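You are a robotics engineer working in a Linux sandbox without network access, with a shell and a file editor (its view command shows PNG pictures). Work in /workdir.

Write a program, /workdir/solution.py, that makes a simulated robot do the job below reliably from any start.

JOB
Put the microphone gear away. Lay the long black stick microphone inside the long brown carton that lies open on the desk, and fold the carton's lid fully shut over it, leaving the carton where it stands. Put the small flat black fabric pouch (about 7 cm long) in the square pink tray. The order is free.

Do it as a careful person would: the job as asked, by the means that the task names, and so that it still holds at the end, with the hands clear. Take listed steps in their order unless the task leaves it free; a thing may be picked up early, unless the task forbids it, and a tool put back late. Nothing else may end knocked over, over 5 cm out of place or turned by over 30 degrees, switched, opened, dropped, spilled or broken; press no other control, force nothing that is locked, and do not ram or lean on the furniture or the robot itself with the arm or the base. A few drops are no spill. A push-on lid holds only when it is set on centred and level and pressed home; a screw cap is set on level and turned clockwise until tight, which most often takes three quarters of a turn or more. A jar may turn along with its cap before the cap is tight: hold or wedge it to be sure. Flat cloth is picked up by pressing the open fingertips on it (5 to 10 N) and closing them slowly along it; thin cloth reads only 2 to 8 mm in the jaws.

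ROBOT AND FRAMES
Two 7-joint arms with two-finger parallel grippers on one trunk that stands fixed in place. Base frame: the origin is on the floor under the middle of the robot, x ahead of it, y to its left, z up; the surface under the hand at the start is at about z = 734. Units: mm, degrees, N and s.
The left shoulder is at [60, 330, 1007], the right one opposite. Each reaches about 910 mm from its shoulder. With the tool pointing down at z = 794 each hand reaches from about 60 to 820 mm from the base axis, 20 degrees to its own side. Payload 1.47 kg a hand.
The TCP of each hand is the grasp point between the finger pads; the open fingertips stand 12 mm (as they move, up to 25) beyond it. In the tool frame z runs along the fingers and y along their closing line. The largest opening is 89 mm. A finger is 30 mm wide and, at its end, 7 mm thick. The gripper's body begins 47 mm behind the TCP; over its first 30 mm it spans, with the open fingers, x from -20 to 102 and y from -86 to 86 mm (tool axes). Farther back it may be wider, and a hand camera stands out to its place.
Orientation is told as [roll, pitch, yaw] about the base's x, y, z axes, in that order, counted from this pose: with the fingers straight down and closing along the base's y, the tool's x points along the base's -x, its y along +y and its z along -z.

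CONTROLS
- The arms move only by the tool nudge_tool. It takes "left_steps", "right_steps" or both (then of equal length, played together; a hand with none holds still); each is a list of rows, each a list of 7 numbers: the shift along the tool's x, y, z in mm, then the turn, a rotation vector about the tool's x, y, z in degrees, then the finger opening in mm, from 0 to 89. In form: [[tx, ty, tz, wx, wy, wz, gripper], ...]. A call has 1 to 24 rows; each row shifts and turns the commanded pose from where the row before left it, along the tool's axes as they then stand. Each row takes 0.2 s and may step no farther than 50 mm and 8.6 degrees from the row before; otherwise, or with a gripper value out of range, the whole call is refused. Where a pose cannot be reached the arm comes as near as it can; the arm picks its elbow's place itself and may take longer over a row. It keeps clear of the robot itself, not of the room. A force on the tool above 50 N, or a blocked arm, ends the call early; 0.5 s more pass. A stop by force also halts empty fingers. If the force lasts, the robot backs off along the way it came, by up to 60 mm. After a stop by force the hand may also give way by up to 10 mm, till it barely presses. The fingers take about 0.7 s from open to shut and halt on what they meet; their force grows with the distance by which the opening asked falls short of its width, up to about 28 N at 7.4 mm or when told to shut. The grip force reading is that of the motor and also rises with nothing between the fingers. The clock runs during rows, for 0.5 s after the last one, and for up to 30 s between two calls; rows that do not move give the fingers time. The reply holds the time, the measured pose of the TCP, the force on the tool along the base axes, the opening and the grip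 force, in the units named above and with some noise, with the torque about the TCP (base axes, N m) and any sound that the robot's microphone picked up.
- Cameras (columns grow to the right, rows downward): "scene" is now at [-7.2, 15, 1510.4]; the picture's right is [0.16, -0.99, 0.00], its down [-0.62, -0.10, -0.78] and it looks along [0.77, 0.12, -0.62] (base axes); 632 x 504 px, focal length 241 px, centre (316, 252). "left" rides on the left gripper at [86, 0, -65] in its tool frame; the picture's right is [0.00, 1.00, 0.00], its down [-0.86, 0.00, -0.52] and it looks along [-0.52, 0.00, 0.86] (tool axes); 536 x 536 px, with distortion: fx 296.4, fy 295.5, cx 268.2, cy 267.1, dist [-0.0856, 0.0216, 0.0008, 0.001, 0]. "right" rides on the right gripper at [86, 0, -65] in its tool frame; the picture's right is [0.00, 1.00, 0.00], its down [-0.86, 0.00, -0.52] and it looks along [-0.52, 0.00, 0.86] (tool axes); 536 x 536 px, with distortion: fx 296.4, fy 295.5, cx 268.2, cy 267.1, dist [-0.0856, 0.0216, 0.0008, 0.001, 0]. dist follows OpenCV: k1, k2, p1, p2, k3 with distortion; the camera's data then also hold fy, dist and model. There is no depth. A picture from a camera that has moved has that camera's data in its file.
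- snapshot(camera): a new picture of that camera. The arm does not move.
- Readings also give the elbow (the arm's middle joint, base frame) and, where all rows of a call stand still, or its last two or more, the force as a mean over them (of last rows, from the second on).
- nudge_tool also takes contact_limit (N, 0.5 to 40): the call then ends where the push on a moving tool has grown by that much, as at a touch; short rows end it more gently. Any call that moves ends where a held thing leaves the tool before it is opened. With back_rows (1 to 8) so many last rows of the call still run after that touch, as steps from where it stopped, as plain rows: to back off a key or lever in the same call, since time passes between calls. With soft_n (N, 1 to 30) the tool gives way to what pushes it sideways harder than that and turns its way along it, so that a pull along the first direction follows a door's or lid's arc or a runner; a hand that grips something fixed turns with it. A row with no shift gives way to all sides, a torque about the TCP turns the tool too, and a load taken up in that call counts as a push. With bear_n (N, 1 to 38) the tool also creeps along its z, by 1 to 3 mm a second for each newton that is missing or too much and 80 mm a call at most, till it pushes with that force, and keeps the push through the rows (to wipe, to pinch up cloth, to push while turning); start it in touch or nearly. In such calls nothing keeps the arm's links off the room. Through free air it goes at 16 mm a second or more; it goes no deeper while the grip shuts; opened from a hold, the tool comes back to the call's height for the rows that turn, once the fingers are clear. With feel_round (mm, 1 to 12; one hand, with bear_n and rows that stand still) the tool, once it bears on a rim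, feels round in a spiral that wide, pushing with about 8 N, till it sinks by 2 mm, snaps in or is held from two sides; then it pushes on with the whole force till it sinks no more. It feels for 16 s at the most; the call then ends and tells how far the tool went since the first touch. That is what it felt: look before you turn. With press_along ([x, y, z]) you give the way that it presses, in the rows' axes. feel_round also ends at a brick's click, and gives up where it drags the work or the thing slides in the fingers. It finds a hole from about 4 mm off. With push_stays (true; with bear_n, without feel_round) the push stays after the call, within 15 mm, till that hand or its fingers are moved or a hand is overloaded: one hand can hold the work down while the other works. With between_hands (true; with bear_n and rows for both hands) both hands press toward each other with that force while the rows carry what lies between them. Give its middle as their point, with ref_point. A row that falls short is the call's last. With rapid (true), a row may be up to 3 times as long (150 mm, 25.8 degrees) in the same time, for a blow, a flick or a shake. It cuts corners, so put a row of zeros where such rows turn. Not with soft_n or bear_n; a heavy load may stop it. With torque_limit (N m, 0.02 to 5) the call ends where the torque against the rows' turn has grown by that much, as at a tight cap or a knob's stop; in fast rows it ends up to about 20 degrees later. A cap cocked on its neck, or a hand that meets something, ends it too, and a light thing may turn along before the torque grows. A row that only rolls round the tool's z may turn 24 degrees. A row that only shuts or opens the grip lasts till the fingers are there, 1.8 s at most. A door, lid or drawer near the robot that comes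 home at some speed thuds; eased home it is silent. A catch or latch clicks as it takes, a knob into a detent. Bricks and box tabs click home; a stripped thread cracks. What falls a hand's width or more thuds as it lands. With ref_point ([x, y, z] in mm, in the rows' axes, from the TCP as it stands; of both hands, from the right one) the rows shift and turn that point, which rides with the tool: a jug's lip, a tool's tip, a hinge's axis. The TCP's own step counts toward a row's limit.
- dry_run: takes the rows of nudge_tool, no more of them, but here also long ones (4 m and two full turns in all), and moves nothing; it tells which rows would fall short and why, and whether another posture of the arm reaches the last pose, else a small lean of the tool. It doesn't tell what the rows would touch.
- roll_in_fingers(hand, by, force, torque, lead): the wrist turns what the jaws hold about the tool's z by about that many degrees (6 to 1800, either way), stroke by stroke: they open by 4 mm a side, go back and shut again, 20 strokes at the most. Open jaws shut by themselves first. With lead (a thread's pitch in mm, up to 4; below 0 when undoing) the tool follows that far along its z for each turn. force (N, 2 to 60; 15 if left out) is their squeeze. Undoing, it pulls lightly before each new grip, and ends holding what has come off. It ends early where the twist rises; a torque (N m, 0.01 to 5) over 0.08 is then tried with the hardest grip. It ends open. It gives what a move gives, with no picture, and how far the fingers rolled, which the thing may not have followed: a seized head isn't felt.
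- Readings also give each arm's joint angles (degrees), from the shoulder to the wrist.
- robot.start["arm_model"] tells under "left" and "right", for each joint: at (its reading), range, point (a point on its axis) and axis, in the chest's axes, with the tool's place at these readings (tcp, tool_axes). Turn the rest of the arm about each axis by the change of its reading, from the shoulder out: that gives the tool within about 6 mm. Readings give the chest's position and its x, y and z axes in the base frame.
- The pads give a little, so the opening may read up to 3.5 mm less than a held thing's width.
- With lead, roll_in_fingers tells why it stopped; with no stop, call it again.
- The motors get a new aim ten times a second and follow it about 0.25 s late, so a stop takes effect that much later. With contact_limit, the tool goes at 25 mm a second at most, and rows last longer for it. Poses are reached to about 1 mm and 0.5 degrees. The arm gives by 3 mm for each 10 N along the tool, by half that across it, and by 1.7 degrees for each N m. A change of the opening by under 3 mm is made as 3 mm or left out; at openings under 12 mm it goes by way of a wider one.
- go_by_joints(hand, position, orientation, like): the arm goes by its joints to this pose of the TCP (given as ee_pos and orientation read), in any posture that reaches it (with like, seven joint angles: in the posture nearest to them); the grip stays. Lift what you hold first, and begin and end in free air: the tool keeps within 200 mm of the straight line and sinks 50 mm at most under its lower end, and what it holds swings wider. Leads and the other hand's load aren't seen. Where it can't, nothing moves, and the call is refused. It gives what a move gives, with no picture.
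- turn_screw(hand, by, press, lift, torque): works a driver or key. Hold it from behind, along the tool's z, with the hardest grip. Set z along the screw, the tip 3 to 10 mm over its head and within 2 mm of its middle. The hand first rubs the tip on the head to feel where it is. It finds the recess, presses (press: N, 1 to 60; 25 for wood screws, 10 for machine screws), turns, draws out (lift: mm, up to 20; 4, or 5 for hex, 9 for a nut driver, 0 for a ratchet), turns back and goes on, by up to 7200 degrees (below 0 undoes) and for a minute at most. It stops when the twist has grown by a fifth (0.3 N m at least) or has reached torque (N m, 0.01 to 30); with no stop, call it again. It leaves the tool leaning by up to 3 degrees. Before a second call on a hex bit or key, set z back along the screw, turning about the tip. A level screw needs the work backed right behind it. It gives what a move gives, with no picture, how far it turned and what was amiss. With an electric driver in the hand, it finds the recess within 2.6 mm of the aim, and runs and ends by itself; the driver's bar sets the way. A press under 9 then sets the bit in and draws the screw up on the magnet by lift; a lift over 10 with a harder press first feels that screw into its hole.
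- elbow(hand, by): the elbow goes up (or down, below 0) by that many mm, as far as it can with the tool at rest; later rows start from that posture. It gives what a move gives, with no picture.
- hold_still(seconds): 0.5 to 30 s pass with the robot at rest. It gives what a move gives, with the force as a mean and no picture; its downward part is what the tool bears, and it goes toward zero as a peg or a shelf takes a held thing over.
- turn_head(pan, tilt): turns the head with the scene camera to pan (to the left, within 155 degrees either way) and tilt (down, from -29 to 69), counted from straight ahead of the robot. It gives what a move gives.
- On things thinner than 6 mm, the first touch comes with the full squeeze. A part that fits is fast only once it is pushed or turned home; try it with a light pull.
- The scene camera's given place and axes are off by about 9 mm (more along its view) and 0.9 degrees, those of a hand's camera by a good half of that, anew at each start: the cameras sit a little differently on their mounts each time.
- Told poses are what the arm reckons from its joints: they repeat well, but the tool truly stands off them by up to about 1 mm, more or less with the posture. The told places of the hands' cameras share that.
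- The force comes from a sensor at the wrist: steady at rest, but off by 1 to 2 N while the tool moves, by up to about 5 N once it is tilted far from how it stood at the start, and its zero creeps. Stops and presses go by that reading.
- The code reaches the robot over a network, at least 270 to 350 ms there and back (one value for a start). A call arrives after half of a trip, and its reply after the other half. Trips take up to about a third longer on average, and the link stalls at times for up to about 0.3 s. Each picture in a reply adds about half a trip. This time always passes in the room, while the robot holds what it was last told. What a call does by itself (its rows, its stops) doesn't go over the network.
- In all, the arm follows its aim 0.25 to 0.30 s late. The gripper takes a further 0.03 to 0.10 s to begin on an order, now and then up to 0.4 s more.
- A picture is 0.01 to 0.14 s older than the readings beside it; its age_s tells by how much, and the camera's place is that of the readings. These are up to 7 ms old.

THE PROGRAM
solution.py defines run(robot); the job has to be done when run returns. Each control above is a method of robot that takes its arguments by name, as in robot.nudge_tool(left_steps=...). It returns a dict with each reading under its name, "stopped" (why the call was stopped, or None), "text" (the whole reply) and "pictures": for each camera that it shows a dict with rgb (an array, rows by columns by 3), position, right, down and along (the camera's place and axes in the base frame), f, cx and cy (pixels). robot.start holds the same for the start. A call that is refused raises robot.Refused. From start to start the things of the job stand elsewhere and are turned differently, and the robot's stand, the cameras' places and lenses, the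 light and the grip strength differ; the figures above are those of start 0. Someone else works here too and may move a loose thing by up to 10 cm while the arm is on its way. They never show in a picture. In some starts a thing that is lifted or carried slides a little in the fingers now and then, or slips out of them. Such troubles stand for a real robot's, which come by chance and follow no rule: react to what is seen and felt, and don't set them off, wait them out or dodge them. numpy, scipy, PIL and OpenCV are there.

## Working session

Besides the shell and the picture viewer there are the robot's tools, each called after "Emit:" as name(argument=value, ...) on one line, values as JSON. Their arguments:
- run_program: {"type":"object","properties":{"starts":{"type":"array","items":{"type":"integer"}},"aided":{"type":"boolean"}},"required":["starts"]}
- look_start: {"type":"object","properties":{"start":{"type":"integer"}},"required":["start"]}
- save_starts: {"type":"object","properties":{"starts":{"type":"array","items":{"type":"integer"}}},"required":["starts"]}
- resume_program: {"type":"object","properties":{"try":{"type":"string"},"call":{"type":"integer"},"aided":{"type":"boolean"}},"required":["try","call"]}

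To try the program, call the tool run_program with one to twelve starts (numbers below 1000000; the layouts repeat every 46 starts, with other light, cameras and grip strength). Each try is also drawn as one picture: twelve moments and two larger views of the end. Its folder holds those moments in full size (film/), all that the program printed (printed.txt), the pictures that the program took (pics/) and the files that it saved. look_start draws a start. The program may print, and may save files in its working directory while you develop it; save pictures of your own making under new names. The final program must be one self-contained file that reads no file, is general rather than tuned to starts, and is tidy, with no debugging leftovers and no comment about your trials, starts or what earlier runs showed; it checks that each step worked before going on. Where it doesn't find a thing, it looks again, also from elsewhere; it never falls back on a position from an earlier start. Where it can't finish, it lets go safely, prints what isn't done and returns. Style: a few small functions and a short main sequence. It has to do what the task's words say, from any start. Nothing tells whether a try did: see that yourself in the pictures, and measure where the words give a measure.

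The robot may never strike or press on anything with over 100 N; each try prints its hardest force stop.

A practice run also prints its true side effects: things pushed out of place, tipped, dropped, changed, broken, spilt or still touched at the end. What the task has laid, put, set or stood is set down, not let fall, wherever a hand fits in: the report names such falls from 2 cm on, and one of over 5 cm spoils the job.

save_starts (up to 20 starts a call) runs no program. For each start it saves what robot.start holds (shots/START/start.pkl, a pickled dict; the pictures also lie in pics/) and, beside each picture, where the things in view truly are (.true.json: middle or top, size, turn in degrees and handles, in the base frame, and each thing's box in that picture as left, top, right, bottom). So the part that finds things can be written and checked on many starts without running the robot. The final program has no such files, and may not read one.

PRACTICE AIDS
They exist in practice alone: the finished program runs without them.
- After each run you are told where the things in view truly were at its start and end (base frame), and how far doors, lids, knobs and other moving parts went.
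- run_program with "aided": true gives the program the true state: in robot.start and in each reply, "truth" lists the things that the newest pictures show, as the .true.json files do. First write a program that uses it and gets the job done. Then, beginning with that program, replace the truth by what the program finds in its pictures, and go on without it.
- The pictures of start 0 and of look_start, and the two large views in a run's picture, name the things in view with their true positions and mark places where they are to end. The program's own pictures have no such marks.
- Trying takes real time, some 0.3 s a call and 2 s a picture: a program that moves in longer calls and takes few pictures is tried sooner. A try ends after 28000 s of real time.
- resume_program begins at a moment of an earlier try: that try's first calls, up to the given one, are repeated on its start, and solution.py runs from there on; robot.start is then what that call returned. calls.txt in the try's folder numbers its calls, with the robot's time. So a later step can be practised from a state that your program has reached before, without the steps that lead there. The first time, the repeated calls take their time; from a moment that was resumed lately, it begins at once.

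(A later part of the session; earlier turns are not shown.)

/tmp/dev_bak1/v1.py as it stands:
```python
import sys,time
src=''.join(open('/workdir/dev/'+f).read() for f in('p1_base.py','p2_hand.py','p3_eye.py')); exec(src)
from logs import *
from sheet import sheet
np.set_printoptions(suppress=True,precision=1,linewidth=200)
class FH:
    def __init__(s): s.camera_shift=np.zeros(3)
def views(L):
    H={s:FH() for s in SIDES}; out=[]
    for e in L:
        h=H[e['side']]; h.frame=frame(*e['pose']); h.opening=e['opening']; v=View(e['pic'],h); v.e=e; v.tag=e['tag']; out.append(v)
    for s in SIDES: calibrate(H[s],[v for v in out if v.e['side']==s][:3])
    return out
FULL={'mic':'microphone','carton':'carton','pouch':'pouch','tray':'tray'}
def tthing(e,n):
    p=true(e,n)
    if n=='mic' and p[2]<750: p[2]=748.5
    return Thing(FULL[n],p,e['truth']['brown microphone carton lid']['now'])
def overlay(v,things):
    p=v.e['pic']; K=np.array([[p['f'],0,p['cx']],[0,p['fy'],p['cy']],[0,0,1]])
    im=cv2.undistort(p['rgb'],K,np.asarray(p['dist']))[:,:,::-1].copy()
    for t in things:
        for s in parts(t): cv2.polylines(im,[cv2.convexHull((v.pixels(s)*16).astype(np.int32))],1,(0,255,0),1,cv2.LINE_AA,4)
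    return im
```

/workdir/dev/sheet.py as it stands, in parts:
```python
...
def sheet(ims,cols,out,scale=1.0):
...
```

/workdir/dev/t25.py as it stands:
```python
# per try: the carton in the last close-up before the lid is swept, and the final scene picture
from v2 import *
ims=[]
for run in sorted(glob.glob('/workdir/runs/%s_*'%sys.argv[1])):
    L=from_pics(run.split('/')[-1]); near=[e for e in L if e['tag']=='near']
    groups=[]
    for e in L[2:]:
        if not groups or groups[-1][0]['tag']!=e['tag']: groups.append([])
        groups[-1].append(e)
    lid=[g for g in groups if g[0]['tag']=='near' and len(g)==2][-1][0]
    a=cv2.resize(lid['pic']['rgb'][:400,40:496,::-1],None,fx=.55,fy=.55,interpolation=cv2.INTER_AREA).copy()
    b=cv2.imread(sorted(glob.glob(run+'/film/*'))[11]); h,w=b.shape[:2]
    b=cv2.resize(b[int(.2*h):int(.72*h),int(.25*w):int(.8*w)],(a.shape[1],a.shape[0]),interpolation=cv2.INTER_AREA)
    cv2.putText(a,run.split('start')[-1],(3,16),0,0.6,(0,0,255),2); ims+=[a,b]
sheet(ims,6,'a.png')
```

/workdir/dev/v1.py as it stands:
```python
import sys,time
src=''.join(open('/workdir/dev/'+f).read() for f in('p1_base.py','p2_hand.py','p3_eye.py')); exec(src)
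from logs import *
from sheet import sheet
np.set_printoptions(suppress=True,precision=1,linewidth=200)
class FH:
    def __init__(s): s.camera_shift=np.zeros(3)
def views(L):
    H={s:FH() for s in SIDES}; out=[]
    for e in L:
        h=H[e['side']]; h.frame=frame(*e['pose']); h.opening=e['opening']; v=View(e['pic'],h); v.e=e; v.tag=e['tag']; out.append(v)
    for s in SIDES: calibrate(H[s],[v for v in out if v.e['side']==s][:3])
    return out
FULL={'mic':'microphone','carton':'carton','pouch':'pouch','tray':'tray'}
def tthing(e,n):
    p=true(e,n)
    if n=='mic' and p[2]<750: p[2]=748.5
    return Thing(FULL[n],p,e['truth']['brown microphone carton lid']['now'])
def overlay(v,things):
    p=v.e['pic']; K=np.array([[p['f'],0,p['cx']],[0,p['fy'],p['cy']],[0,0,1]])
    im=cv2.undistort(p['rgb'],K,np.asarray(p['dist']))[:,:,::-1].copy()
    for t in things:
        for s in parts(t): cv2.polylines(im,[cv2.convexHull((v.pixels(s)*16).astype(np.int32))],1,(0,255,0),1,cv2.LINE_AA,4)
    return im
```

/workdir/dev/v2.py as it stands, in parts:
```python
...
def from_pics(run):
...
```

View /workdir/dev/a.png

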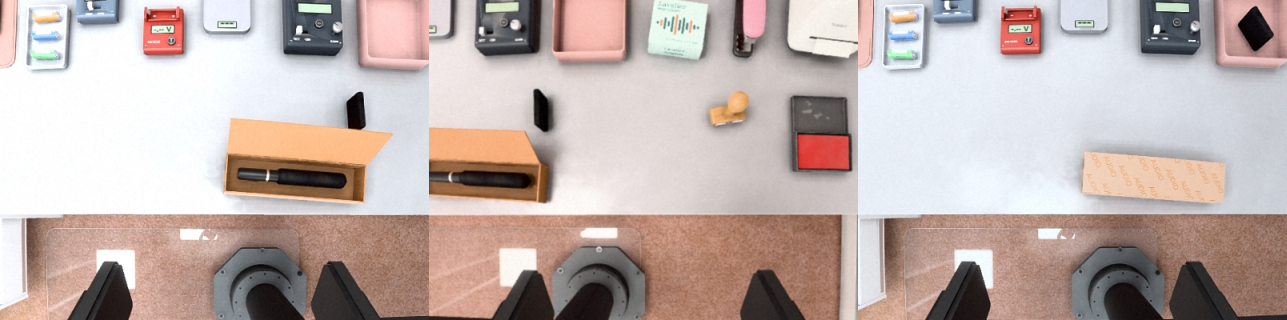

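Emit:
run_program(starts=[189,190,194,196,202,208,209,210,212,214,217,224])

```text
start 189: the program ran to its end; ended at 216 s after 100 calls; force stops 0; side effects: none; picture: runs/019_start189/film.png
truly, at the start (base frame, mm): shotgun microphone middle [457.0, -280.0, 748.0], turned 35.0 degrees; brown microphone carton middle [510.0, 216.0, 752.0], turned 0.0 degrees; black microphone pouch middle [465.0, -159.0, 754.0], turned -10.0 degrees; pink tray top [750.0, -220.0, 737.0], turned -90.0 degrees; brown microphone carton lid middle [510.0, 266.0, 802.0], turned to 120.0 degrees (shut 0.0, open 170.0); gain dial middle [722.0, -94.0, 775.0], turned to 120.0 degrees (shut 0.0, open 240.0); recorder power switch middle [720.0, -28.0, 768.0], slid to 0.0 (shut 0.0, open 12.0); record key middle [736.0, -66.0, 766.0], slid to -0.0 (shut 0.0, open 2.0); rubber stamp middle [570.0, -470.0, 773.0], turned -80.0 degrees; pink tray middle [750.0, -220.0, 749.0], turned -90.0 degrees
truly, at the end (base frame, mm): brown microphone carton middle [510.0, 217.0, 752.0], turned 0.0 degrees; black microphone pouch middle [736.0, -221.0, 758.0], turned -90.0 degrees; pink tray top [750.0, -220.0, 737.0], turned -90.0 degrees; brown microphone carton lid middle [510.0, 217.0, 771.0], turned to -0.0 degrees (shut 0.0, open 170.0); rubber stamp middle [570.0, -470.0, 773.0], turned -80.0 degrees; ink pad middle [540.0, -650.0, 742.0], turned -90.0 degrees
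truly, parts that move: brown microphone carton lid turns from 0 (shut) to 170 (open) degrees: 120 at the start, -0 to 121.7 on the way, -0 at the end; gain dial turns from 0 (shut) to 240 (open) degrees: 120 at the start, 120 to 120 on the way, 120 at the end; recorder power switch slides from 0 (shut) to 12 (open) mm: 0 at the start, 0 to 0 on the way, 0 at the end; record key slides from 0 (shut) to 2 (open) mm: -0 at the start, -0 to -0 on the way, -0 at the end; tester key slides from 0 (shut) to 2 (open) mm: -0 at the start, -0 to -0 on the way, -0 at the end; battery charger switch slides from 0 (shut) to 12 (open) mm: 0 at the start, 0 to 0 on the way, 0 at the end; spare microphone box lid turns from 0 (shut) to 170 (open) degrees: -0 at the start, -0 to -0 on the way, -0 at the end; stapler arm turns from 0 (shut) to 9 (open) degrees: -0 at the start, -0 to -0 on the way, -0 at the end
Done.

start 190: the program ran to its end; ended at 262 s after 127 calls; force stops 0; side effects: none; picture: runs/019_start190/film.png
truly, at the start (base frame, mm): shotgun microphone middle [549.0, -176.0, 748.0], turned 85.0 degrees; brown microphone carton middle [434.0, -14.0, 752.0], turned -81.0 degrees; black microphone pouch middle [573.0, 258.0, 754.0], turned 46.0 degrees; pink tray top [750.0, -120.0, 737.0], turned -90.0 degrees; brown microphone carton lid middle [483.0, -6.0, 802.0], turned to 120.0 degrees (shut 0.0, open 170.0); rubber stamp middle [570.0, -370.0, 773.0], turned -80.0 degrees; spare microphone box lid middle [730.0, -280.0, 763.0], turned to -0.0 degrees (shut 0.0, open 170.0); gain dial middle [722.0, 6.0, 775.0], turned to 120.0 degrees (shut 0.0, open 240.0); pink tray middle [750.0, -120.0, 749.0], turned -90.0 degrees; spare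 lavalier microphone box middle [730.0, -280.0, 748.0], turned -98.0 degrees; record key middle [736.0, 34.0, 766.0], slid to -0.0 (shut 0.0, open 2.0); recorder power switch middle [720.0, 72.0, 768.0], slid to 0.0 (shut 0.0, open 12.0); tester key middle [708.0, 303.0, 754.0], slid to -0.0 (shut 0.0, open 2.0)
truly, at the end (base frame, mm): brown microphone carton middle [435.0, -14.0, 752.0], turned -81.0 degrees; black microphone pouch middle [735.0, -122.0, 758.0], turned -60.0 degrees; pink tray top [751.0, -120.0, 737.0], turned -90.0 degrees; brown microphone carton lid middle [435.0, -14.0, 771.0], turned to -0.0 degrees (shut 0.0, open 170.0); ink pad middle [540.0, -550.0, 742.0], turned -90.0 degrees; rubber stamp middle [570.0, -370.0, 773.0], turned -80.0 degrees
truly, parts that move: brown microphone carton lid turns from 0 (shut) to 170 (open) degrees: 120 at the start, -0 to 120.7 on the way, -0 at the end; spare microphone box lid turns from 0 (shut) to 170 (open) degrees: -0 at the start, -0 to -0 on the way, -0 at the end; gain dial turns from 0 (shut) to 240 (open) degrees: 120 at the start, 120 to 120 on the way, 120 at the end; record key slides from 0 (shut) to 2 (open) mm: -0 at the start, -0 to -0 on the way, -0 at the end; recorder power switch slides from 0 (shut) to 12 (open) mm: 0 at the start, 0 to 0 on the way, 0 at the end; tester key slides from 0 (shut) to 2 (open) mm: -0 at the start, -0 to -0 on the way, -0 at the end; stapler arm turns from 0 (shut) to 9 (open) degrees: -0 at the start, -0 to -0 on the way, -0 at the end; microphone head turns from 0 (shut) to 60 (open) degrees: 0 at the start, 0 to 0 on the way, 0 at the end
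Done.

start 194: the program ran to its end; ended at 212 s after 100 calls; force stops 0; side effects: none; picture: runs/019_start194/film.png
truly, at the start (base frame, mm): shotgun microphone middle [586.0, 1.0, 748.0], turned 31.0 degrees; brown microphone carton middle [498.0, 364.0, 752.0], turned -34.0 degrees; black microphone pouch middle [432.0, 46.0, 754.0], turned 57.0 degrees; pink tray top [750.0, -170.0, 737.0], turned -90.0 degrees; brown microphone carton lid middle [526.0, 405.0, 802.0], turned to 120.0 degrees (shut 0.0, open 170.0); rechargeable battery middle [697.0, 500.0, 745.0], turned -94.0 degrees; rechargeable battery middle [735.0, 500.0, 745.0], turned -90.0 degrees; recorder power switch middle [720.0, 22.0, 768.0], slid to 0.0 (shut 0.0, open 12.0); gain dial middle [722.0, -44.0, 775.0], turned to 120.0 degrees (shut 0.0, open 240.0); battery dish middle [735.0, 500.0, 740.0], turned -90.0 degrees
truly, at the end (base frame, mm): brown microphone carton middle [497.0, 364.0, 752.0], turned -34.0 degrees; black microphone pouch middle [737.0, -171.0, 758.0], turned 90.0 degrees; pink tray top [751.0, -170.0, 737.0], turned -90.0 degrees; brown microphone carton lid middle [497.0, 364.0, 771.0], turned to -0.0 degrees (shut 0.0, open 170.0); rubber stamp middle [570.0, -420.0, 773.0], turned -80.0 degrees; ink pad middle [540.0, -600.0, 742.0], turned -90.0 degrees
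truly, parts that move: brown microphone carton lid turns from 0 (shut) to 170 (open) degrees: 120 at the start, -0 to 120.9 on the way, -0 at the end; recorder power switch slides from 0 (shut) to 12 (open) mm: 0 at the start, 0 to 0 on the way, 0 at the end; gain dial turns from 0 (shut) to 240 (open) degrees: 120 at the start, 120 to 120 on the way, 120 at the end; tester key slides from 0 (shut) to 2 (open) mm: -0 at the start, -0 to -0 on the way, -0 at the end; record key slides from 0 (shut) to 2 (open) mm: -0 at the start, -0 to -0 on the way, -0 at the end; battery charger switch slides from 0 (shut) to 12 (open) mm: 0 at the start, 0 to 0 on the way, 0 at the end; spare microphone box lid turns from 0 (shut) to 170 (open) degrees: -0 at the start, -0 to -0 on the way, -0 at the end; stapler arm turns from 0 (shut) to 9 (open) degrees: -0 at the start, -0 to -0 on the way, -0 at the end
Done.

start 196: the program ran to its end; ended at 211 s after 100 calls; force stops 0; side effects: none; picture: runs/019_start196/film.png
truly, at the start (base frame, mm): shotgun microphone middle [413.0, -183.0, 748.0], turned 77.0 degrees; brown microphone carton middle [488.0, 188.0, 752.0], turned -23.0 degrees; black microphone pouch middle [399.0, -19.0, 754.0], turned -79.0 degrees; pink tray top [700.0, -220.0, 737.0], turned -90.0 degrees; brown microphone carton lid middle [508.0, 234.0, 802.0], turned to 120.0 degrees (shut 0.0, open 170.0); tester key middle [658.0, 203.0, 754.0], slid to -0.0 (shut 0.0, open 2.0); battery tester middle [685.0, 220.0, 748.0], turned -90.0 degrees; gain dial middle [672.0, -94.0, 775.0], turned to 120.0 degrees (shut 0.0, open 240.0); rechargeable battery middle [647.0, 450.0, 745.0], turned -94.0 degrees; recorder power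 switch middle [670.0, -28.0, 768.0], slid to 0.0 (shut 0.0, open 12.0); battery charger switch middle [730.0, 356.0, 758.0], slid to 0.0 (shut 0.0, open 12.0); record key middle [686.0, -66.0, 766.0], slid to -0.0 (shut 0.0, open 2.0); rechargeable battery middle [685.0, 450.0, 745.0], turned -90.0 degrees; battery dish middle [685.0, 450.0, 740.0], turned -90.0 degrees; pink tray middle [700.0, -220.0, 749.0], turned -90.0 degrees; voice recorder middle [710.0, -60.0, 749.0], turned -90.0 degrees
truly, at the end (base frame, mm): brown microphone carton middle [487.0, 187.0, 752.0], turned -23.0 degrees; black microphone pouch middle [686.0, -220.0, 758.0], turned -90.0 degrees; pink tray top [701.0, -220.0, 737.0], turned -90.0 degrees; brown microphone carton lid middle [487.0, 187.0, 771.0], turned to -0.0 degrees (shut 0.0, open 170.0); rubber stamp middle [520.0, -470.0, 773.0], turned -80.0 degrees; ink pad middle [490.0, -650.0, 742.0], turned -90.0 degrees; rechargeable battery middle [647.0, 450.0, 745.0], turned -94.0 degrees
truly, parts that move: brown microphone carton lid turns from 0 (shut) to 170 (open) degrees: 120 at the start, -0 to 120.2 on the way, -0 at the end; tester key slides from 0 (shut) to 2 (open) mm: -0 at the start, -0 to -0 on the way, -0 at the end; gain dial turns from 0 (shut) to 240 (open) degrees: 120 at the start, 120 to 120 on the way, 120 at the end; recorder power switch slides from 0 (shut) to 12 (open) mm: 0 at the start, 0 to 0 on the way, 0 at the end; battery charger switch slides from 0 (shut) to 12 (open) mm: 0 at the start, 0 to 0 on the way, 0 at the end; record key slides from 0 (shut) to 2 (open) mm: -0 at the start, -0 to -0 on the way, -0 at the end; spare microphone box lid turns from 0 (shut) to 170 (open) degrees: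 -0 at the start, -0 to -0 on the way, -0 at the end; microphone head turns from 0 (shut) to 60 (open) degrees: 0 at the start, 0 to 0 on the way, 0 at the end
Done.

start 202: the program ran to its end; ended at 199 s after 100 calls; force stops 0; side effects: none; picture: runs/019_start202/film.png
truly, at the start (base frame, mm): shotgun microphone middle [491.0, -318.0, 748.0], turned -51.0 degrees; brown microphone carton middle [433.0, 136.0, 752.0], turned -89.0 degrees; black microphone pouch middle [613.0, -171.0, 754.0], turned 175.0 degrees; pink tray top [750.0, -220.0, 737.0], turned -90.0 degrees; brown microphone carton lid middle [483.0, 137.0, 802.0], turned to 120.0 degrees (shut 0.0, open 170.0); gain dial middle [722.0, -94.0, 775.0], turned to 120.0 degrees (shut 0.0, open 240.0); tester key middle [708.0, 203.0, 754.0], slid to -0.0 (shut 0.0, open 2.0); recorder power switch middle [720.0, -28.0, 768.0], slid to 0.0 (shut 0.0, open 12.0); record key middle [736.0, -66.0, 766.0], slid to -0.0 (shut 0.0, open 2.0); rubber stamp middle [570.0, -470.0, 773.0], turned -80.0 degrees; pink tray middle [750.0, -220.0, 749.0], turned -90.0 degrees; battery tester middle [735.0, 220.0, 748.0], turned -90.0 degrees; voice recorder middle [760.0, -60.0, 749.0], turned -90.0 degrees
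truly, at the end (base frame, mm): brown microphone carton middle [433.0, 135.0, 752.0], turned -89.0 degrees; black microphone pouch middle [735.0, -221.0, 758.0], turned 90.0 degrees; pink tray top [750.0, -220.0, 737.0], turned -90.0 degrees; brown microphone carton lid middle [433.0, 135.0, 771.0], turned to -0.0 degrees (shut 0.0, open 170.0); rubber stamp middle [570.0, -470.0, 773.0], turned -80.0 degrees; ink pad middle [540.0, -650.0, 742.0], turned -90.0 degrees
truly, parts that move: brown microphone carton lid turns from 0 (shut) to 170 (open) degrees: 120 at the start, -0 to 120.1 on the way, -0 at the end; gain dial turns from 0 (shut) to 240 (open) degrees: 120 at the start, 120 to 120 on the way, 120 at the end; tester key slides from 0 (shut) to 2 (open) mm: -0 at the start, -0 to -0 on the way, -0 at the end; recorder power switch slides from 0 (shut) to 12 (open) mm: 0 at the start, 0 to 0 on the way, 0 at the end; record key slides from 0 (shut) to 2 (open) mm: -0 at the start, -0 to -0 on the way, -0 at the end; battery charger switch slides from 0 (shut) to 12 (open) mm: 0 at the start, 0 to 0 on the way, 0 at the end; spare microphone box lid turns from 0 (shut) to 170 (open) degrees: -0 at the start, -0 to -0 on the way, -0 at the end; stapler arm turns from 0 (shut) to 9 (open) degrees: -0 at the start, -0 to -0 on the way, -0 at the end
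Done.

start 208: the program ran to its end; ended at 210 s after 100 calls; force stops 0; side effects: none; picture: runs/019_start208/film.png
truly, at the start (base frame, mm): shotgun microphone middle [548.0, -229.0, 748.0], turned 166.0 degrees; brown microphone carton middle [604.0, 45.0, 752.0], turned -4.0 degrees; black microphone pouch middle [543.0, -80.0, 754.0], turned 81.0 degrees; pink tray top [800.0, -170.0, 737.0], turned -90.0 degrees; brown microphone carton lid middle [607.0, 95.0, 802.0], turned to 120.0 degrees (shut 0.0, open 170.0); tester key middle [758.0, 253.0, 754.0], slid to -0.0 (shut 0.0, open 2.0); recorder power switch middle [770.0, 22.0, 768.0], slid to 0.0 (shut 0.0, open 12.0); rubber stamp middle [620.0, -420.0, 773.0], turned -80.0 degrees; gain dial middle [772.0, -44.0, 775.0], turned to 120.0 degrees (shut 0.0, open 240.0); record key middle [786.0, -16.0, 766.0], slid to -0.0 (shut 0.0, open 2.0); battery tester middle [785.0, 270.0, 748.0], turned -90.0 degrees
truly, at the end (base frame, mm): brown microphone carton middle [602.0, 46.0, 752.0], turned -4.0 degrees; black microphone pouch middle [785.0, -170.0, 758.0], turned 90.0 degrees; pink tray top [800.0, -170.0, 737.0], turned -90.0 degrees; brown microphone carton lid middle [602.0, 46.0, 771.0], turned to -0.0 degrees (shut 0.0, open 170.0); ink pad middle [590.0, -600.0, 742.0], turned -90.0 degrees; rubber stamp middle [620.0, -420.0, 773.0], turned -80.0 degrees
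truly, parts that move: brown microphone carton lid turns from 0 (shut) to 170 (open) degrees: 120 at the start, -0 to 120.8 on the way, -0 at the end; tester key slides from 0 (shut) to 2 (open) mm: -0 at the start, -0 to -0 on the way, -0 at the end; recorder power switch slides from 0 (shut) to 12 (open) mm: 0 at the start, 0 to 0 on the way, 0 at the end; gain dial turns from 0 (shut) to 240 (open) degrees: 120 at the start, 120 to 120 on the way, 120 at the end; record key slides from 0 (shut) to 2 (open) mm: -0 at the start, -0 to -0 on the way, -0 at the end; battery charger switch slides from 0 (shut) to 12 (open) mm: 0 at the start, 0 to 0 on the way, 0 at the end; spare microphone box lid turns from 0 (shut) to 170 (open) degrees: -0 at the start, -0 to -0 on the way, -0 at the end; stapler arm turns from 0 (shut) to 9 (open) degrees: -0 at the start, -0 to -0 on the way, -0 at the end
Done.

start 209: the program ran to its end; ended at 261 s after 125 calls; force stops 0; side effects: none; picture: runs/019_start209/film.png
truly, at the start (base frame, mm): shotgun microphone middle [554.0, -137.0, 748.0], turned -39.0 degrees; brown microphone carton middle [531.0, 312.0, 752.0], turned -17.0 degrees; black microphone pouch middle [642.0, 149.0, 754.0], turned -43.0 degrees; pink tray top [750.0, -120.0, 737.0], turned -90.0 degrees; brown microphone carton lid middle [546.0, 360.0, 802.0], turned to 120.0 degrees (shut 0.0, open 170.0); gain dial middle [722.0, 6.0, 775.0], turned to 120.0 degrees (shut 0.0, open 240.0); recorder power switch middle [720.0, 72.0, 768.0], slid to 0.0 (shut 0.0, open 12.0); record key middle [736.0, 34.0, 766.0], slid to -0.0 (shut 0.0, open 2.0); voice recorder middle [760.0, 40.0, 749.0], turned -90.0 degrees; pink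 tray middle [750.0, -120.0, 749.0], turned -90.0 degrees; desk microphone plug middle [806.0, 70.0, 771.0], turned -90.0 degrees; memory card middle [806.0, 16.0, 751.0], turned -90.0 degrees; spare microphone box lid middle [730.0, -280.0, 763.0], turned to -0.0 degrees (shut 0.0, open 170.0); spare lavalier microphone box middle [730.0, -280.0, 748.0], turned -98.0 degrees; desk microphone cord middle [883.0, 31.0, 748.0]; rubber stamp middle [570.0, -370.0, 773.0], turned -80.0 degrees
truly, at the end (base frame, mm): brown microphone carton middle [531.0, 312.0, 752.0], turned -17.0 degrees; black microphone pouch middle [734.0, -120.0, 758.0], turned -60.0 degrees; pink tray top [750.0, -120.0, 737.0], turned -90.0 degrees; brown microphone carton lid middle [531.0, 312.0, 771.0], turned to -0.0 degrees (shut 0.0, open 170.0); ink pad middle [540.0, -550.0, 742.0], turned -90.0 degrees; rubber stamp middle [570.0, -370.0, 773.0], turned -80.0 degrees
truly, parts that move: brown microphone carton lid turns from 0 (shut) to 170 (open) degrees: 120 at the start, -0 to 120.1 on the way, -0 at the end; gain dial turns from 0 (shut) to 240 (open) degrees: 120 at the start, 120 to 120 on the way, 120 at the end; recorder power switch slides from 0 (shut) to 12 (open) mm: 0 at the start, 0 to 0 on the way, 0 at the end; record key slides from 0 (shut) to 2 (open) mm: -0 at the start, -0 to -0 on the way, -0 at the end; spare microphone box lid turns from 0 (shut) to 170 (open) degrees: -0 at the start, -0 to -0 on the way, -0 at the end; tester key slides from 0 (shut) to 2 (open) mm: -0 at the start, -0 to -0 on the way, -0 at the end; stapler arm turns from 0 (shut) to 9 (open) degrees: -0 at the start, -0 to -0 on the way, -0 at the end; small chest top drawer slides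 from 0 (shut) to 130 (open) mm: 0 at the start, 0 to 0 on the way, 0 at the end
Setback: stopped in row 8 (left hand): the held thing left the tool; the commanded pose is now the measured one
Done.

start 210: the program ran to its end; ended at 278 s after 127 calls; force stops 0; side effects: none; picture: runs/019_start210/film.png
truly, at the start (base frame, mm): shotgun microphone middle [544.0, -313.0, 748.0], turned -53.0 degrees; brown microphone carton middle [478.0, 283.0, 752.0], turned 125.0 degrees; black microphone pouch middle [623.0, 98.0, 754.0], turned -169.0 degrees; pink tray top [750.0, -220.0, 737.0], turned -90.0 degrees; brown microphone carton lid middle [437.0, 254.0, 802.0], turned to 120.0 degrees (shut 0.0, open 170.0); rechargeable battery middle [697.0, 450.0, 745.0], turned -94.0 degrees; rechargeable battery middle [735.0, 450.0, 745.0], turned -90.0 degrees; tester key middle [708.0, 203.0, 754.0], slid to -0.0 (shut 0.0, open 2.0); battery dish middle [735.0, 450.0, 740.0], turned -90.0 degrees; battery charger switch middle [780.0, 356.0, 758.0], slid to 0.0 (shut 0.0, open 12.0); battery tester middle [735.0, 220.0, 748.0], turned -90.0 degrees; rechargeable battery middle [773.0, 450.0, 745.0], turned -86.0 degrees; battery charger middle [820.0, 350.0, 749.0], turned -90.0 degrees
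truly, at the end (base frame, mm): brown microphone carton middle [478.0, 283.0, 752.0], turned 126.0 degrees; black microphone pouch middle [737.0, -220.0, 758.0], turned 91.0 degrees; pink tray top [751.0, -220.0, 737.0], turned -90.0 degrees; brown microphone carton lid middle [478.0, 283.0, 771.0], turned to -0.0 degrees (shut 0.0, open 170.0); rubber stamp middle [570.0, -470.0, 773.0], turned -80.0 degrees; ink pad middle [540.0, -650.0, 742.0], turned -90.0 degrees
truly, parts that move: brown microphone carton lid turns from 0 (shut) to 170 (open) degrees: 120 at the start, -0 to 121.2 on the way, -0 at the end; tester key slides from 0 (shut) to 2 (open) mm: -0 at the start, -0 to -0 on the way, -0 at the end; battery charger switch slides from 0 (shut) to 12 (open) mm: 0 at the start, 0 to 0 on the way, 0 at the end; recorder power switch slides from 0 (shut) to 12 (open) mm: 0 at the start, 0 to 0 on the way, 0 at the end; record key slides from 0 (shut) to 2 (open) mm: -0 at the start, -0 to -0 on the way, -0 at the end; gain dial turns from 0 (shut) to 240 (open) degrees: 120 at the start, 120 to 120 on the way, 120 at the end; spare microphone box lid turns from 0 (shut) to 170 (open) degrees: -0 at the start, -0 to -0 on the way, -0 at the end; stapler arm turns from 0 (shut) to 9 (open) degrees: -0 at the start, -0 to -0 on the way, -0 at the end
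Done.

start 212: the program ran to its end; ended at 205 s after 101 calls; force stops 0; side effects: none; picture: runs/019_start212/film.png
truly, at the start (base frame, mm): shotgun microphone middle [557.0, -95.0, 748.0], turned 61.0 degrees; brown microphone carton middle [524.0, 386.0, 752.0], turned -113.0 degrees; black microphone pouch middle [609.0, 85.0, 754.0], turned 60.0 degrees; pink tray top [750.0, -120.0, 737.0], turned -90.0 degrees; brown microphone carton lid middle [570.0, 367.0, 802.0], turned to 120.0 degrees (shut 0.0, open 170.0); gain dial middle [722.0, 6.0, 775.0], turned to 120.0 degrees (shut 0.0, open 240.0); recorder power switch middle [720.0, 72.0, 768.0], slid to 0.0 (shut 0.0, open 12.0); record key middle [736.0, 34.0, 766.0], slid to -0.0 (shut 0.0, open 2.0); voice recorder middle [760.0, 40.0, 749.0], turned -90.0 degrees; desk microphone plug middle [806.0, 70.0, 771.0], turned -90.0 degrees; pink tray middle [750.0, -120.0, 749.0], turned -90.0 degrees; memory card middle [806.0, 16.0, 751.0], turned -90.0 degrees; rechargeable battery middle [697.0, 550.0, 745.0], turned -94.0 degrees; tester key middle [708.0, 303.0, 754.0], slid to -0.0 (shut 0.0, open 2.0); rechargeable battery middle [735.0, 550.0, 745.0], turned -90.0 degrees; spare microphone box lid middle [730.0, -280.0, 763.0], turned to -0.0 degrees (shut 0.0, open 170.0)
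truly, at the end (base frame, mm): brown microphone carton middle [522.0, 386.0, 752.0], turned -113.0 degrees; black microphone pouch middle [736.0, -121.0, 758.0], turned 120.0 degrees; pink tray top [750.0, -120.0, 737.0], turned -90.0 degrees; brown microphone carton lid middle [522.0, 386.0, 771.0], turned to -0.0 degrees (shut 0.0, open 170.0); ink pad middle [540.0, -550.0, 742.0], turned -90.0 degrees; rubber stamp middle [570.0, -370.0, 773.0], turned -80.0 degrees
truly, parts that move: brown microphone carton lid turns from 0 (shut) to 170 (open) degrees: 120 at the start, -0 to 120.7 on the way, -0 at the end; gain dial turns from 0 (shut) to 240 (open) degrees: 120 at the start, 120 to 120 on the way, 120 at the end; recorder power switch slides from 0 (shut) to 12 (open) mm: 0 at the start, 0 to 0 on the way, 0 at the end; record key slides from 0 (shut) to 2 (open) mm: -0 at the start, -0 to -0 on the way, -0 at the end; tester key slides from 0 (shut) to 2 (open) mm: -0 at the start, -0 to -0 on the way, -0 at the end; spare microphone box lid turns from 0 (shut) to 170 (open) degrees: -0 at the start, -0 to -0 on the way, -0 at the end; stapler arm turns from 0 (shut) to 9 (open) degrees: -0 at the start, -0 to -0 on the way, -0 at the end; battery charger switch slides from 0 (shut) to 12 (open) mm: 0 at the start, 0 to 0 on the way, 0 at the end
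Done.

start 214: the program ran to its end; ended at 209 s after 100 calls; force stops 0; side effects: none; picture: runs/019_start214/film.png
truly, at the start (base frame, mm): shotgun microphone middle [496.0, -181.0, 748.0], turned 113.0 degrees; brown microphone carton middle [387.0, 55.0, 752.0], turned 86.0 degrees; black microphone pouch middle [562.0, 18.0, 754.0], turned -38.0 degrees; pink tray top [700.0, -170.0, 737.0], turned -90.0 degrees; brown microphone carton lid middle [337.0, 59.0, 802.0], turned to 120.0 degrees (shut 0.0, open 170.0); tester key middle [658.0, 253.0, 754.0], slid to -0.0 (shut 0.0, open 2.0); recorder power switch middle [670.0, 22.0, 768.0], slid to 0.0 (shut 0.0, open 12.0); battery tester middle [685.0, 270.0, 748.0], turned -90.0 degrees; gain dial middle [672.0, -44.0, 775.0], turned to 120.0 degrees (shut 0.0, open 240.0); record key middle [686.0, -16.0, 766.0], slid to -0.0 (shut 0.0, open 2.0); rubber stamp middle [520.0, -420.0, 773.0], turned -80.0 degrees; voice recorder middle [710.0, -10.0, 749.0], turned -90.0 degrees; desk microphone plug middle [756.0, 20.0, 771.0], turned -90.0 degrees; spare microphone box lid middle [680.0, -330.0, 763.0], turned to -0.0 degrees (shut 0.0, open 170.0); phone charging pad middle [780.0, 150.0, 739.0], turned -90.0 degrees
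truly, at the end (base frame, mm): brown microphone carton middle [385.0, 55.0, 752.0], turned 86.0 degrees; black microphone pouch middle [682.0, -171.0, 758.0], turned -90.0 degrees; pink tray top [701.0, -170.0, 737.0], turned -90.0 degrees; brown microphone carton lid middle [385.0, 55.0, 771.0], turned to -0.0 degrees (shut 0.0, open 170.0); rubber stamp middle [520.0, -420.0, 773.0], turned -80.0 degrees; ink pad middle [490.0, -600.0, 742.0], turned -90.0 degrees
truly, parts that move: brown microphone carton lid turns from 0 (shut) to 170 (open) degrees: 120 at the start, -0 to 121.8 on the way, -0 at the end; tester key slides from 0 (shut) to 2 (open) mm: -0 at the start, -0 to -0 on the way, -0 at the end; recorder power switch slides from 0 (shut) to 12 (open) mm: 0 at the start, 0 to 0 on the way, 0 at the end; gain dial turns from 0 (shut) to 240 (open) degrees: 120 at the start, 120 to 120 on the way, 120 at the end; record key slides from 0 (shut) to 2 (open) mm: -0 at the start, -0 to -0 on the way, -0 at the end; spare microphone box lid turns from 0 (shut) to 170 (open) degrees: -0 at the start, -0 to -0 on the way, -0 at the end; label printer power button slides from 0 (shut) to 2 (open) mm: -0 at the start, -0 to -0 on the way, -0 at the end; microphone head turns from 0 (shut) to 60 (open) degrees: 0 at the start, 0 to 0 on the way, 0 at the end
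Done.

start 217: the program ran to its end; ended at 213 s after 101 calls; force stops 0; side effects: none; picture: runs/019_start217/film.png
truly, at the start (base frame, mm): shotgun microphone middle [470.0, -330.0, 748.0], turned -52.0 degrees; brown microphone carton middle [510.0, 256.0, 752.0], turned 100.0 degrees; black microphone pouch middle [418.0, 30.0, 754.0], turned -147.0 degrees; pink tray top [750.0, -220.0, 737.0], turned -90.0 degrees; brown microphone carton lid middle [461.0, 247.0, 802.0], turned to 120.0 degrees (shut 0.0, open 170.0); rechargeable battery middle [697.0, 450.0, 745.0], turned -94.0 degrees; rechargeable battery middle [735.0, 450.0, 745.0], turned -90.0 degrees; battery dish middle [735.0, 450.0, 740.0], turned -90.0 degrees; battery charger switch middle [780.0, 356.0, 758.0], slid to 0.0 (shut 0.0, open 12.0); tester key middle [708.0, 203.0, 754.0], slid to -0.0 (shut 0.0, open 2.0); gain dial middle [722.0, -94.0, 775.0], turned to 120.0 degrees (shut 0.0, open 240.0); rechargeable battery middle [773.0, 450.0, 745.0], turned -86.0 degrees; recorder power switch middle [720.0, -28.0, 768.0], slid to 0.0 (shut 0.0, open 12.0); battery tester middle [735.0, 220.0, 748.0], turned -90.0 degrees; record key middle [736.0, -66.0, 766.0], slid to -0.0 (shut 0.0, open 2.0); battery charger middle [820.0, 350.0, 749.0], turned -90.0 degrees
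truly, at the end (base frame, mm): brown microphone carton middle [511.0, 256.0, 752.0], turned 101.0 degrees; black microphone pouch middle [738.0, -220.0, 758.0], turned 90.0 degrees; pink tray top [751.0, -220.0, 737.0], turned -90.0 degrees; brown microphone carton lid middle [511.0, 256.0, 771.0], turned to -0.0 degrees (shut 0.0, open 170.0); rubber stamp middle [570.0, -470.0, 773.0], turned -80.0 degrees; ink pad middle [540.0, -650.0, 742.0], turned -90.0 degrees
truly, parts that move: brown microphone carton lid turns from 0 (shut) to 170 (open) degrees: 120 at the start, -0 to 121.7 on the way, -0 at the end; battery charger switch slides from 0 (shut) to 12 (open) mm: 0 at the start, 0 to 0 on the way, 0 at the end; tester key slides from 0 (shut) to 2 (open) mm: -0 at the start, -0 to -0 on the way, -0 at the end; gain dial turns from 0 (shut) to 240 (open) degrees: 120 at the start, 120 to 120 on the way, 120 at the end; recorder power switch slides from 0 (shut) to 12 (open) mm: 0 at the start, 0 to 0 on the way, 0 at the end; record key slides from 0 (shut) to 2 (open) mm: -0 at the start, -0 to -0 on the way, -0 at the end; spare microphone box lid turns from 0 (shut) to 170 (open) degrees: -0 at the start, -0 to -0 on the way, -0 at the end; stapler arm turns from 0 (shut) to 9 (open) degrees: -0 at the start, -0 to -0 on the way, -0 at the end
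Done.

start 224: the program ran to its end; ended at 204 s after 100 calls; force stops 0; side effects: none; picture: runs/019_start224/film.png
truly, at the start (base frame, mm): shotgun microphone middle [485.0, -105.0, 748.0], turned -90.0 degrees; brown microphone carton middle [507.0, 238.0, 752.0], turned 13.0 degrees; black microphone pouch middle [503.0, 65.0, 754.0], turned -130.0 degrees; pink tray top [750.0, -170.0, 737.0], turned -90.0 degrees; brown microphone carton lid middle [496.0, 287.0, 802.0], turned to 120.0 degrees (shut 0.0, open 170.0); tester key middle [708.0, 253.0, 754.0], slid to -0.0 (shut 0.0, open 2.0); battery tester middle [735.0, 270.0, 748.0], turned -90.0 degrees; rechargeable battery middle [697.0, 500.0, 745.0], turned -94.0 degrees; battery charger switch middle [780.0, 406.0, 758.0], slid to 0.0 (shut 0.0, open 12.0)
truly, at the end (base frame, mm): brown microphone carton middle [507.0, 239.0, 752.0], turned 13.0 degrees; black microphone pouch middle [734.0, -172.0, 758.0], turned -90.0 degrees; pink tray top [751.0, -170.0, 737.0], turned -90.0 degrees; brown microphone carton lid middle [507.0, 239.0, 771.0], turned to -0.0 degrees (shut 0.0, open 170.0); rubber stamp middle [570.0, -420.0, 773.0], turned -80.0 degrees; ink pad middle [540.0, -600.0, 742.0], turned -90.0 degrees
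truly, parts that move: brown microphone carton lid turns from 0 (shut) to 170 (open) degrees: 120 at the start, -0 to 121.2 on the way, -0 at the end; tester key slides from 0 (shut) to 2 (open) mm: -0 at the start, -0 to -0 on the way, -0 at the end; battery charger switch slides from 0 (shut) to 12 (open) mm: 0 at the start, 0 to 0 on the way, 0 at the end; recorder power switch slides from 0 (shut) to 12 (open) mm: 0 at the start, 0 to 0 on the way, 0 at the end; record key slides from 0 (shut) to 2 (open) mm: -0 at the start, -0 to -0 on the way, -0 at the end; gain dial turns from 0 (shut) to 240 (open) degrees: 120 at the start, 120 to 120 on the way, 120 at the end; spare microphone box lid turns from 0 (shut) to 170 (open) degrees: -0 at the start, -0 to -0 on the way, -0 at the end; stapler arm turns from 0 (shut) to 9 (open) degrees: -0 at the start, -0 to -0 on the way, -0 at the end
Done.
```

```bash
cd /workdir/dev; cat > t26.py <<'EOF'
# per try: the desk as each survey's first two near views show it (left | right)
from v2 import *
ims=[]
for run in sys.argv[1:]:
    L=from_pics(run); S=[e for e in L if e['tag']=='survey']
    for k in range(0,20,4):
        a=np.hstack([S[k]['pic']['rgb'][30:330,150:536,::-1],S[k+2]['pic']['rgb'][30:330,0:386,::-1]]).copy()
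        cv2.putText(a,'%s/%d'%(run[-3:],k//4),(3,26),0,0.9,(0,0,255),2); ims.append(a)
n=len(sys.argv)-1
sheet([ims[r*5+k] for k in range(5) for r in range(n)],n,'b.png',0.62)
EOF
python t25.py 019; python t26.py 019_start190 019_start209 019_start210; grep -L "^Done" ../runs/01[89]_*/printed.txt; grep -c Setback ../runs/01[89]_*/printed.txt | grep -v ":0"
```

```text
../runs/019_start209/printed.txt:1
```

View /workdir/dev/a.png

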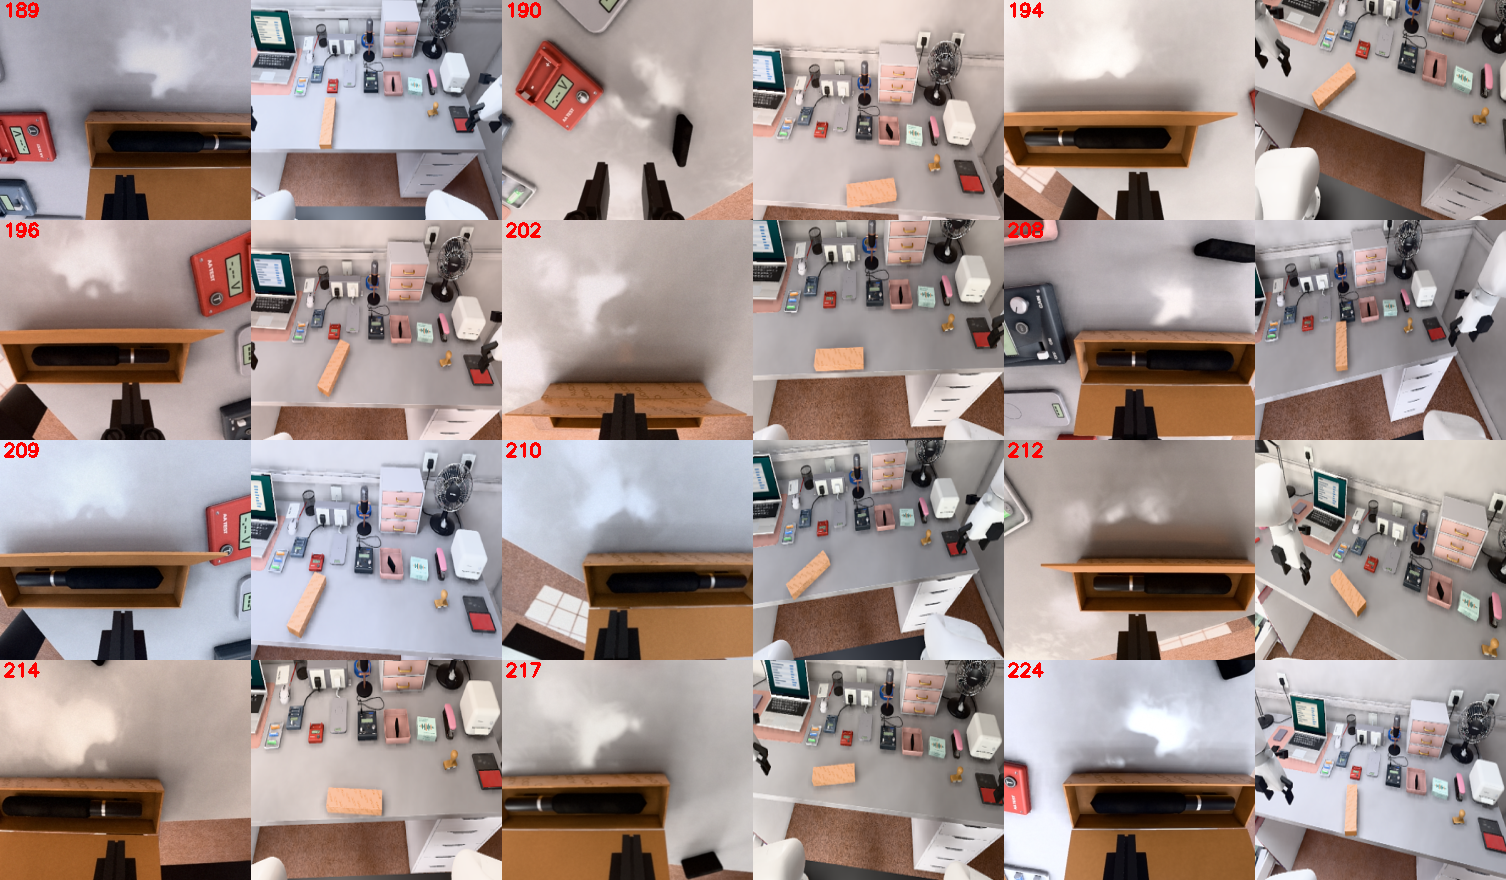

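View /workdir/dev/b.png

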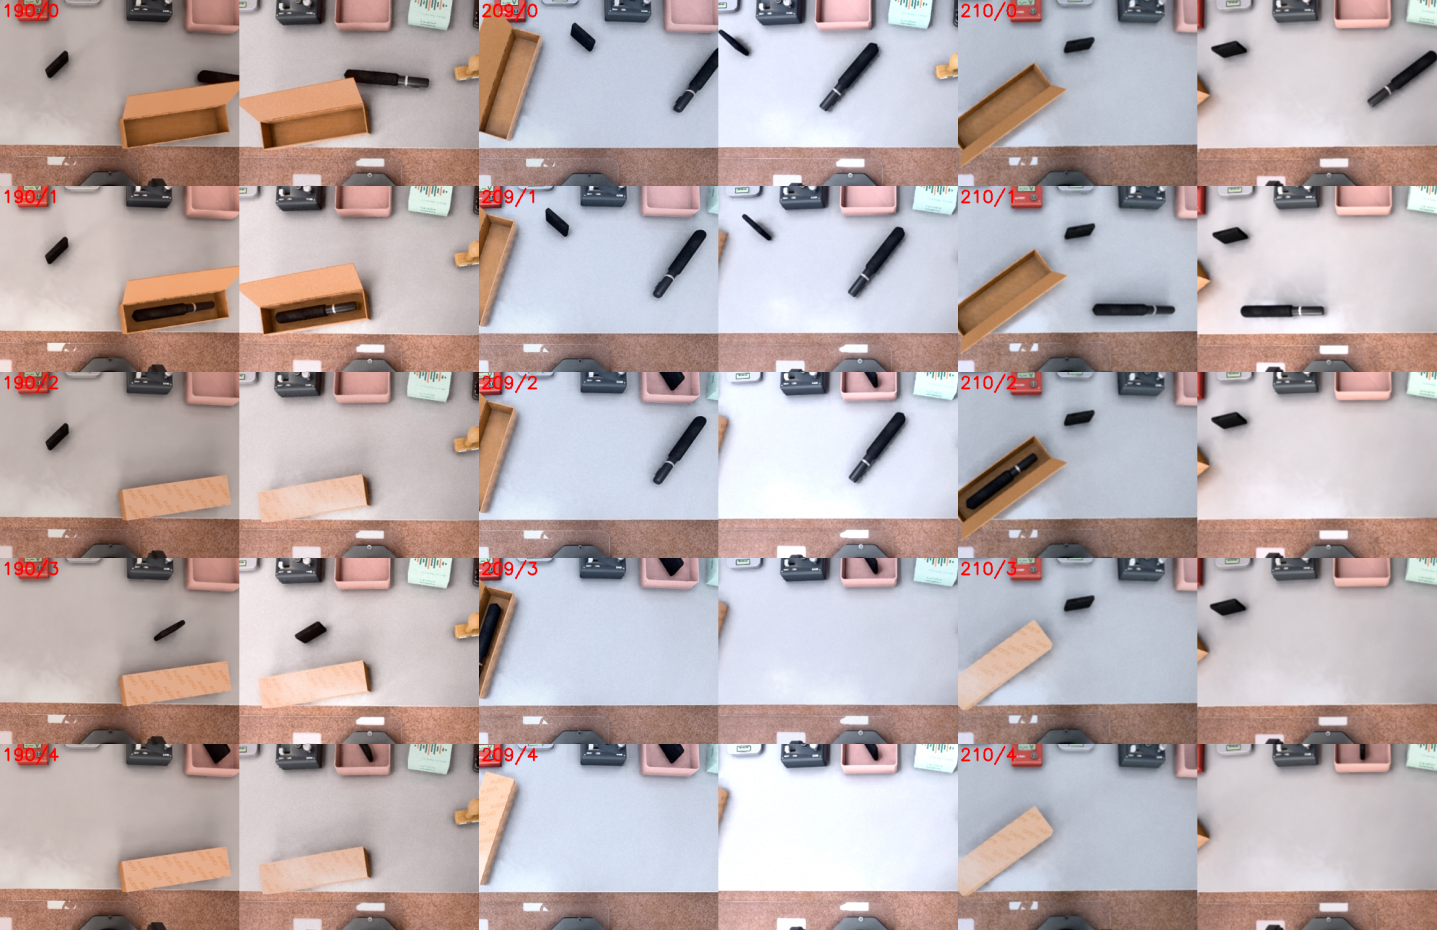

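```bash
cd /workdir/dev; python - <<'EOF'
from v2 import *
L=from_pics('019_start202'); S=[e for e in L if e['tag']=='survey']
sheet([S[k]['pic']['rgb'][:400,:,::-1].copy() for k in (4,8,14)],3,'a.png',0.7)
EOF
cd /workdir; cmp solution.py runs/018_start138/solution.py && cmp solution.py runs/019_start224/solution.py && echo "same file as in both batches"; grep -n "open(\|truth\|pickle\|print(\|#" solution.py; awk '{print length}' solution.py | sort -n | tail -1
```

```text
same file as in both batches
19:TRAVEL = DESK + 150          # TCP height at which the hand and its load pass over the open lid
20:HOVER = DESK + 100           # TCP height of the last look before the hand goes down
21:TIP = 25.0                   # how far nearly shut fingertips stand beyond the TCP
22:HINGE = (34.0, 20.0)         # y and z of the lid's hinge in the carton's frame
23:PLAY = 13.0                  # how much wider than a thing the fingers open for it
24:INLAND = 150.0               # how far in from the desk's edge a load is carried, where there is room
25:ROUNDS = 16                  # surveys of the desk, each followed by one step, before giving up
35:# ---------------------------------------------------------------- geometry
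83:# ---------------------------------------------------------------- the hands
85:# The hand as boxes in its frame: (from x, to x, half width when shut, share of the opening, from z).
190:# ---------------------------------------------------------------- seeing
192:# A kind of thing has convex parts, ways to rest as (height of its middle, roll), and turns and lids to try.
390:    lid = known.lid if known else kind.lids[0]        # seen edge-on, an open lid looks like a shut one
417:# ---------------------------------------------------------------- what is known of the desk
486:# ---------------------------------------------------------------- planning
488:SHIFTS = {"microphone": (8, -10, 25, -26, 45, 65), "pouch": (0, -14, 14)}      # where to hold it, the best first
490:Plan = namedtuple("Plan", "cost hand pick place")        # pick and place: the hand's frame in a thing's
571:# ---------------------------------------------------------------- the steps
711:            print("Setback:", trouble)
713:    print("; ".join("Not done: " + text for text, _ in undone(desk)) or "Done.")
114
```

View /workdir/dev/a.png

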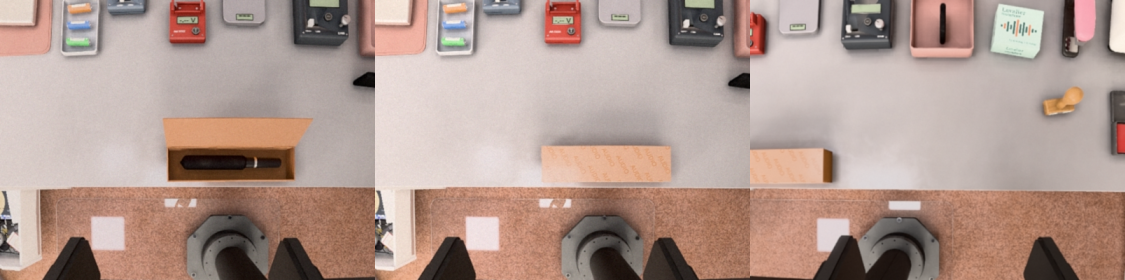

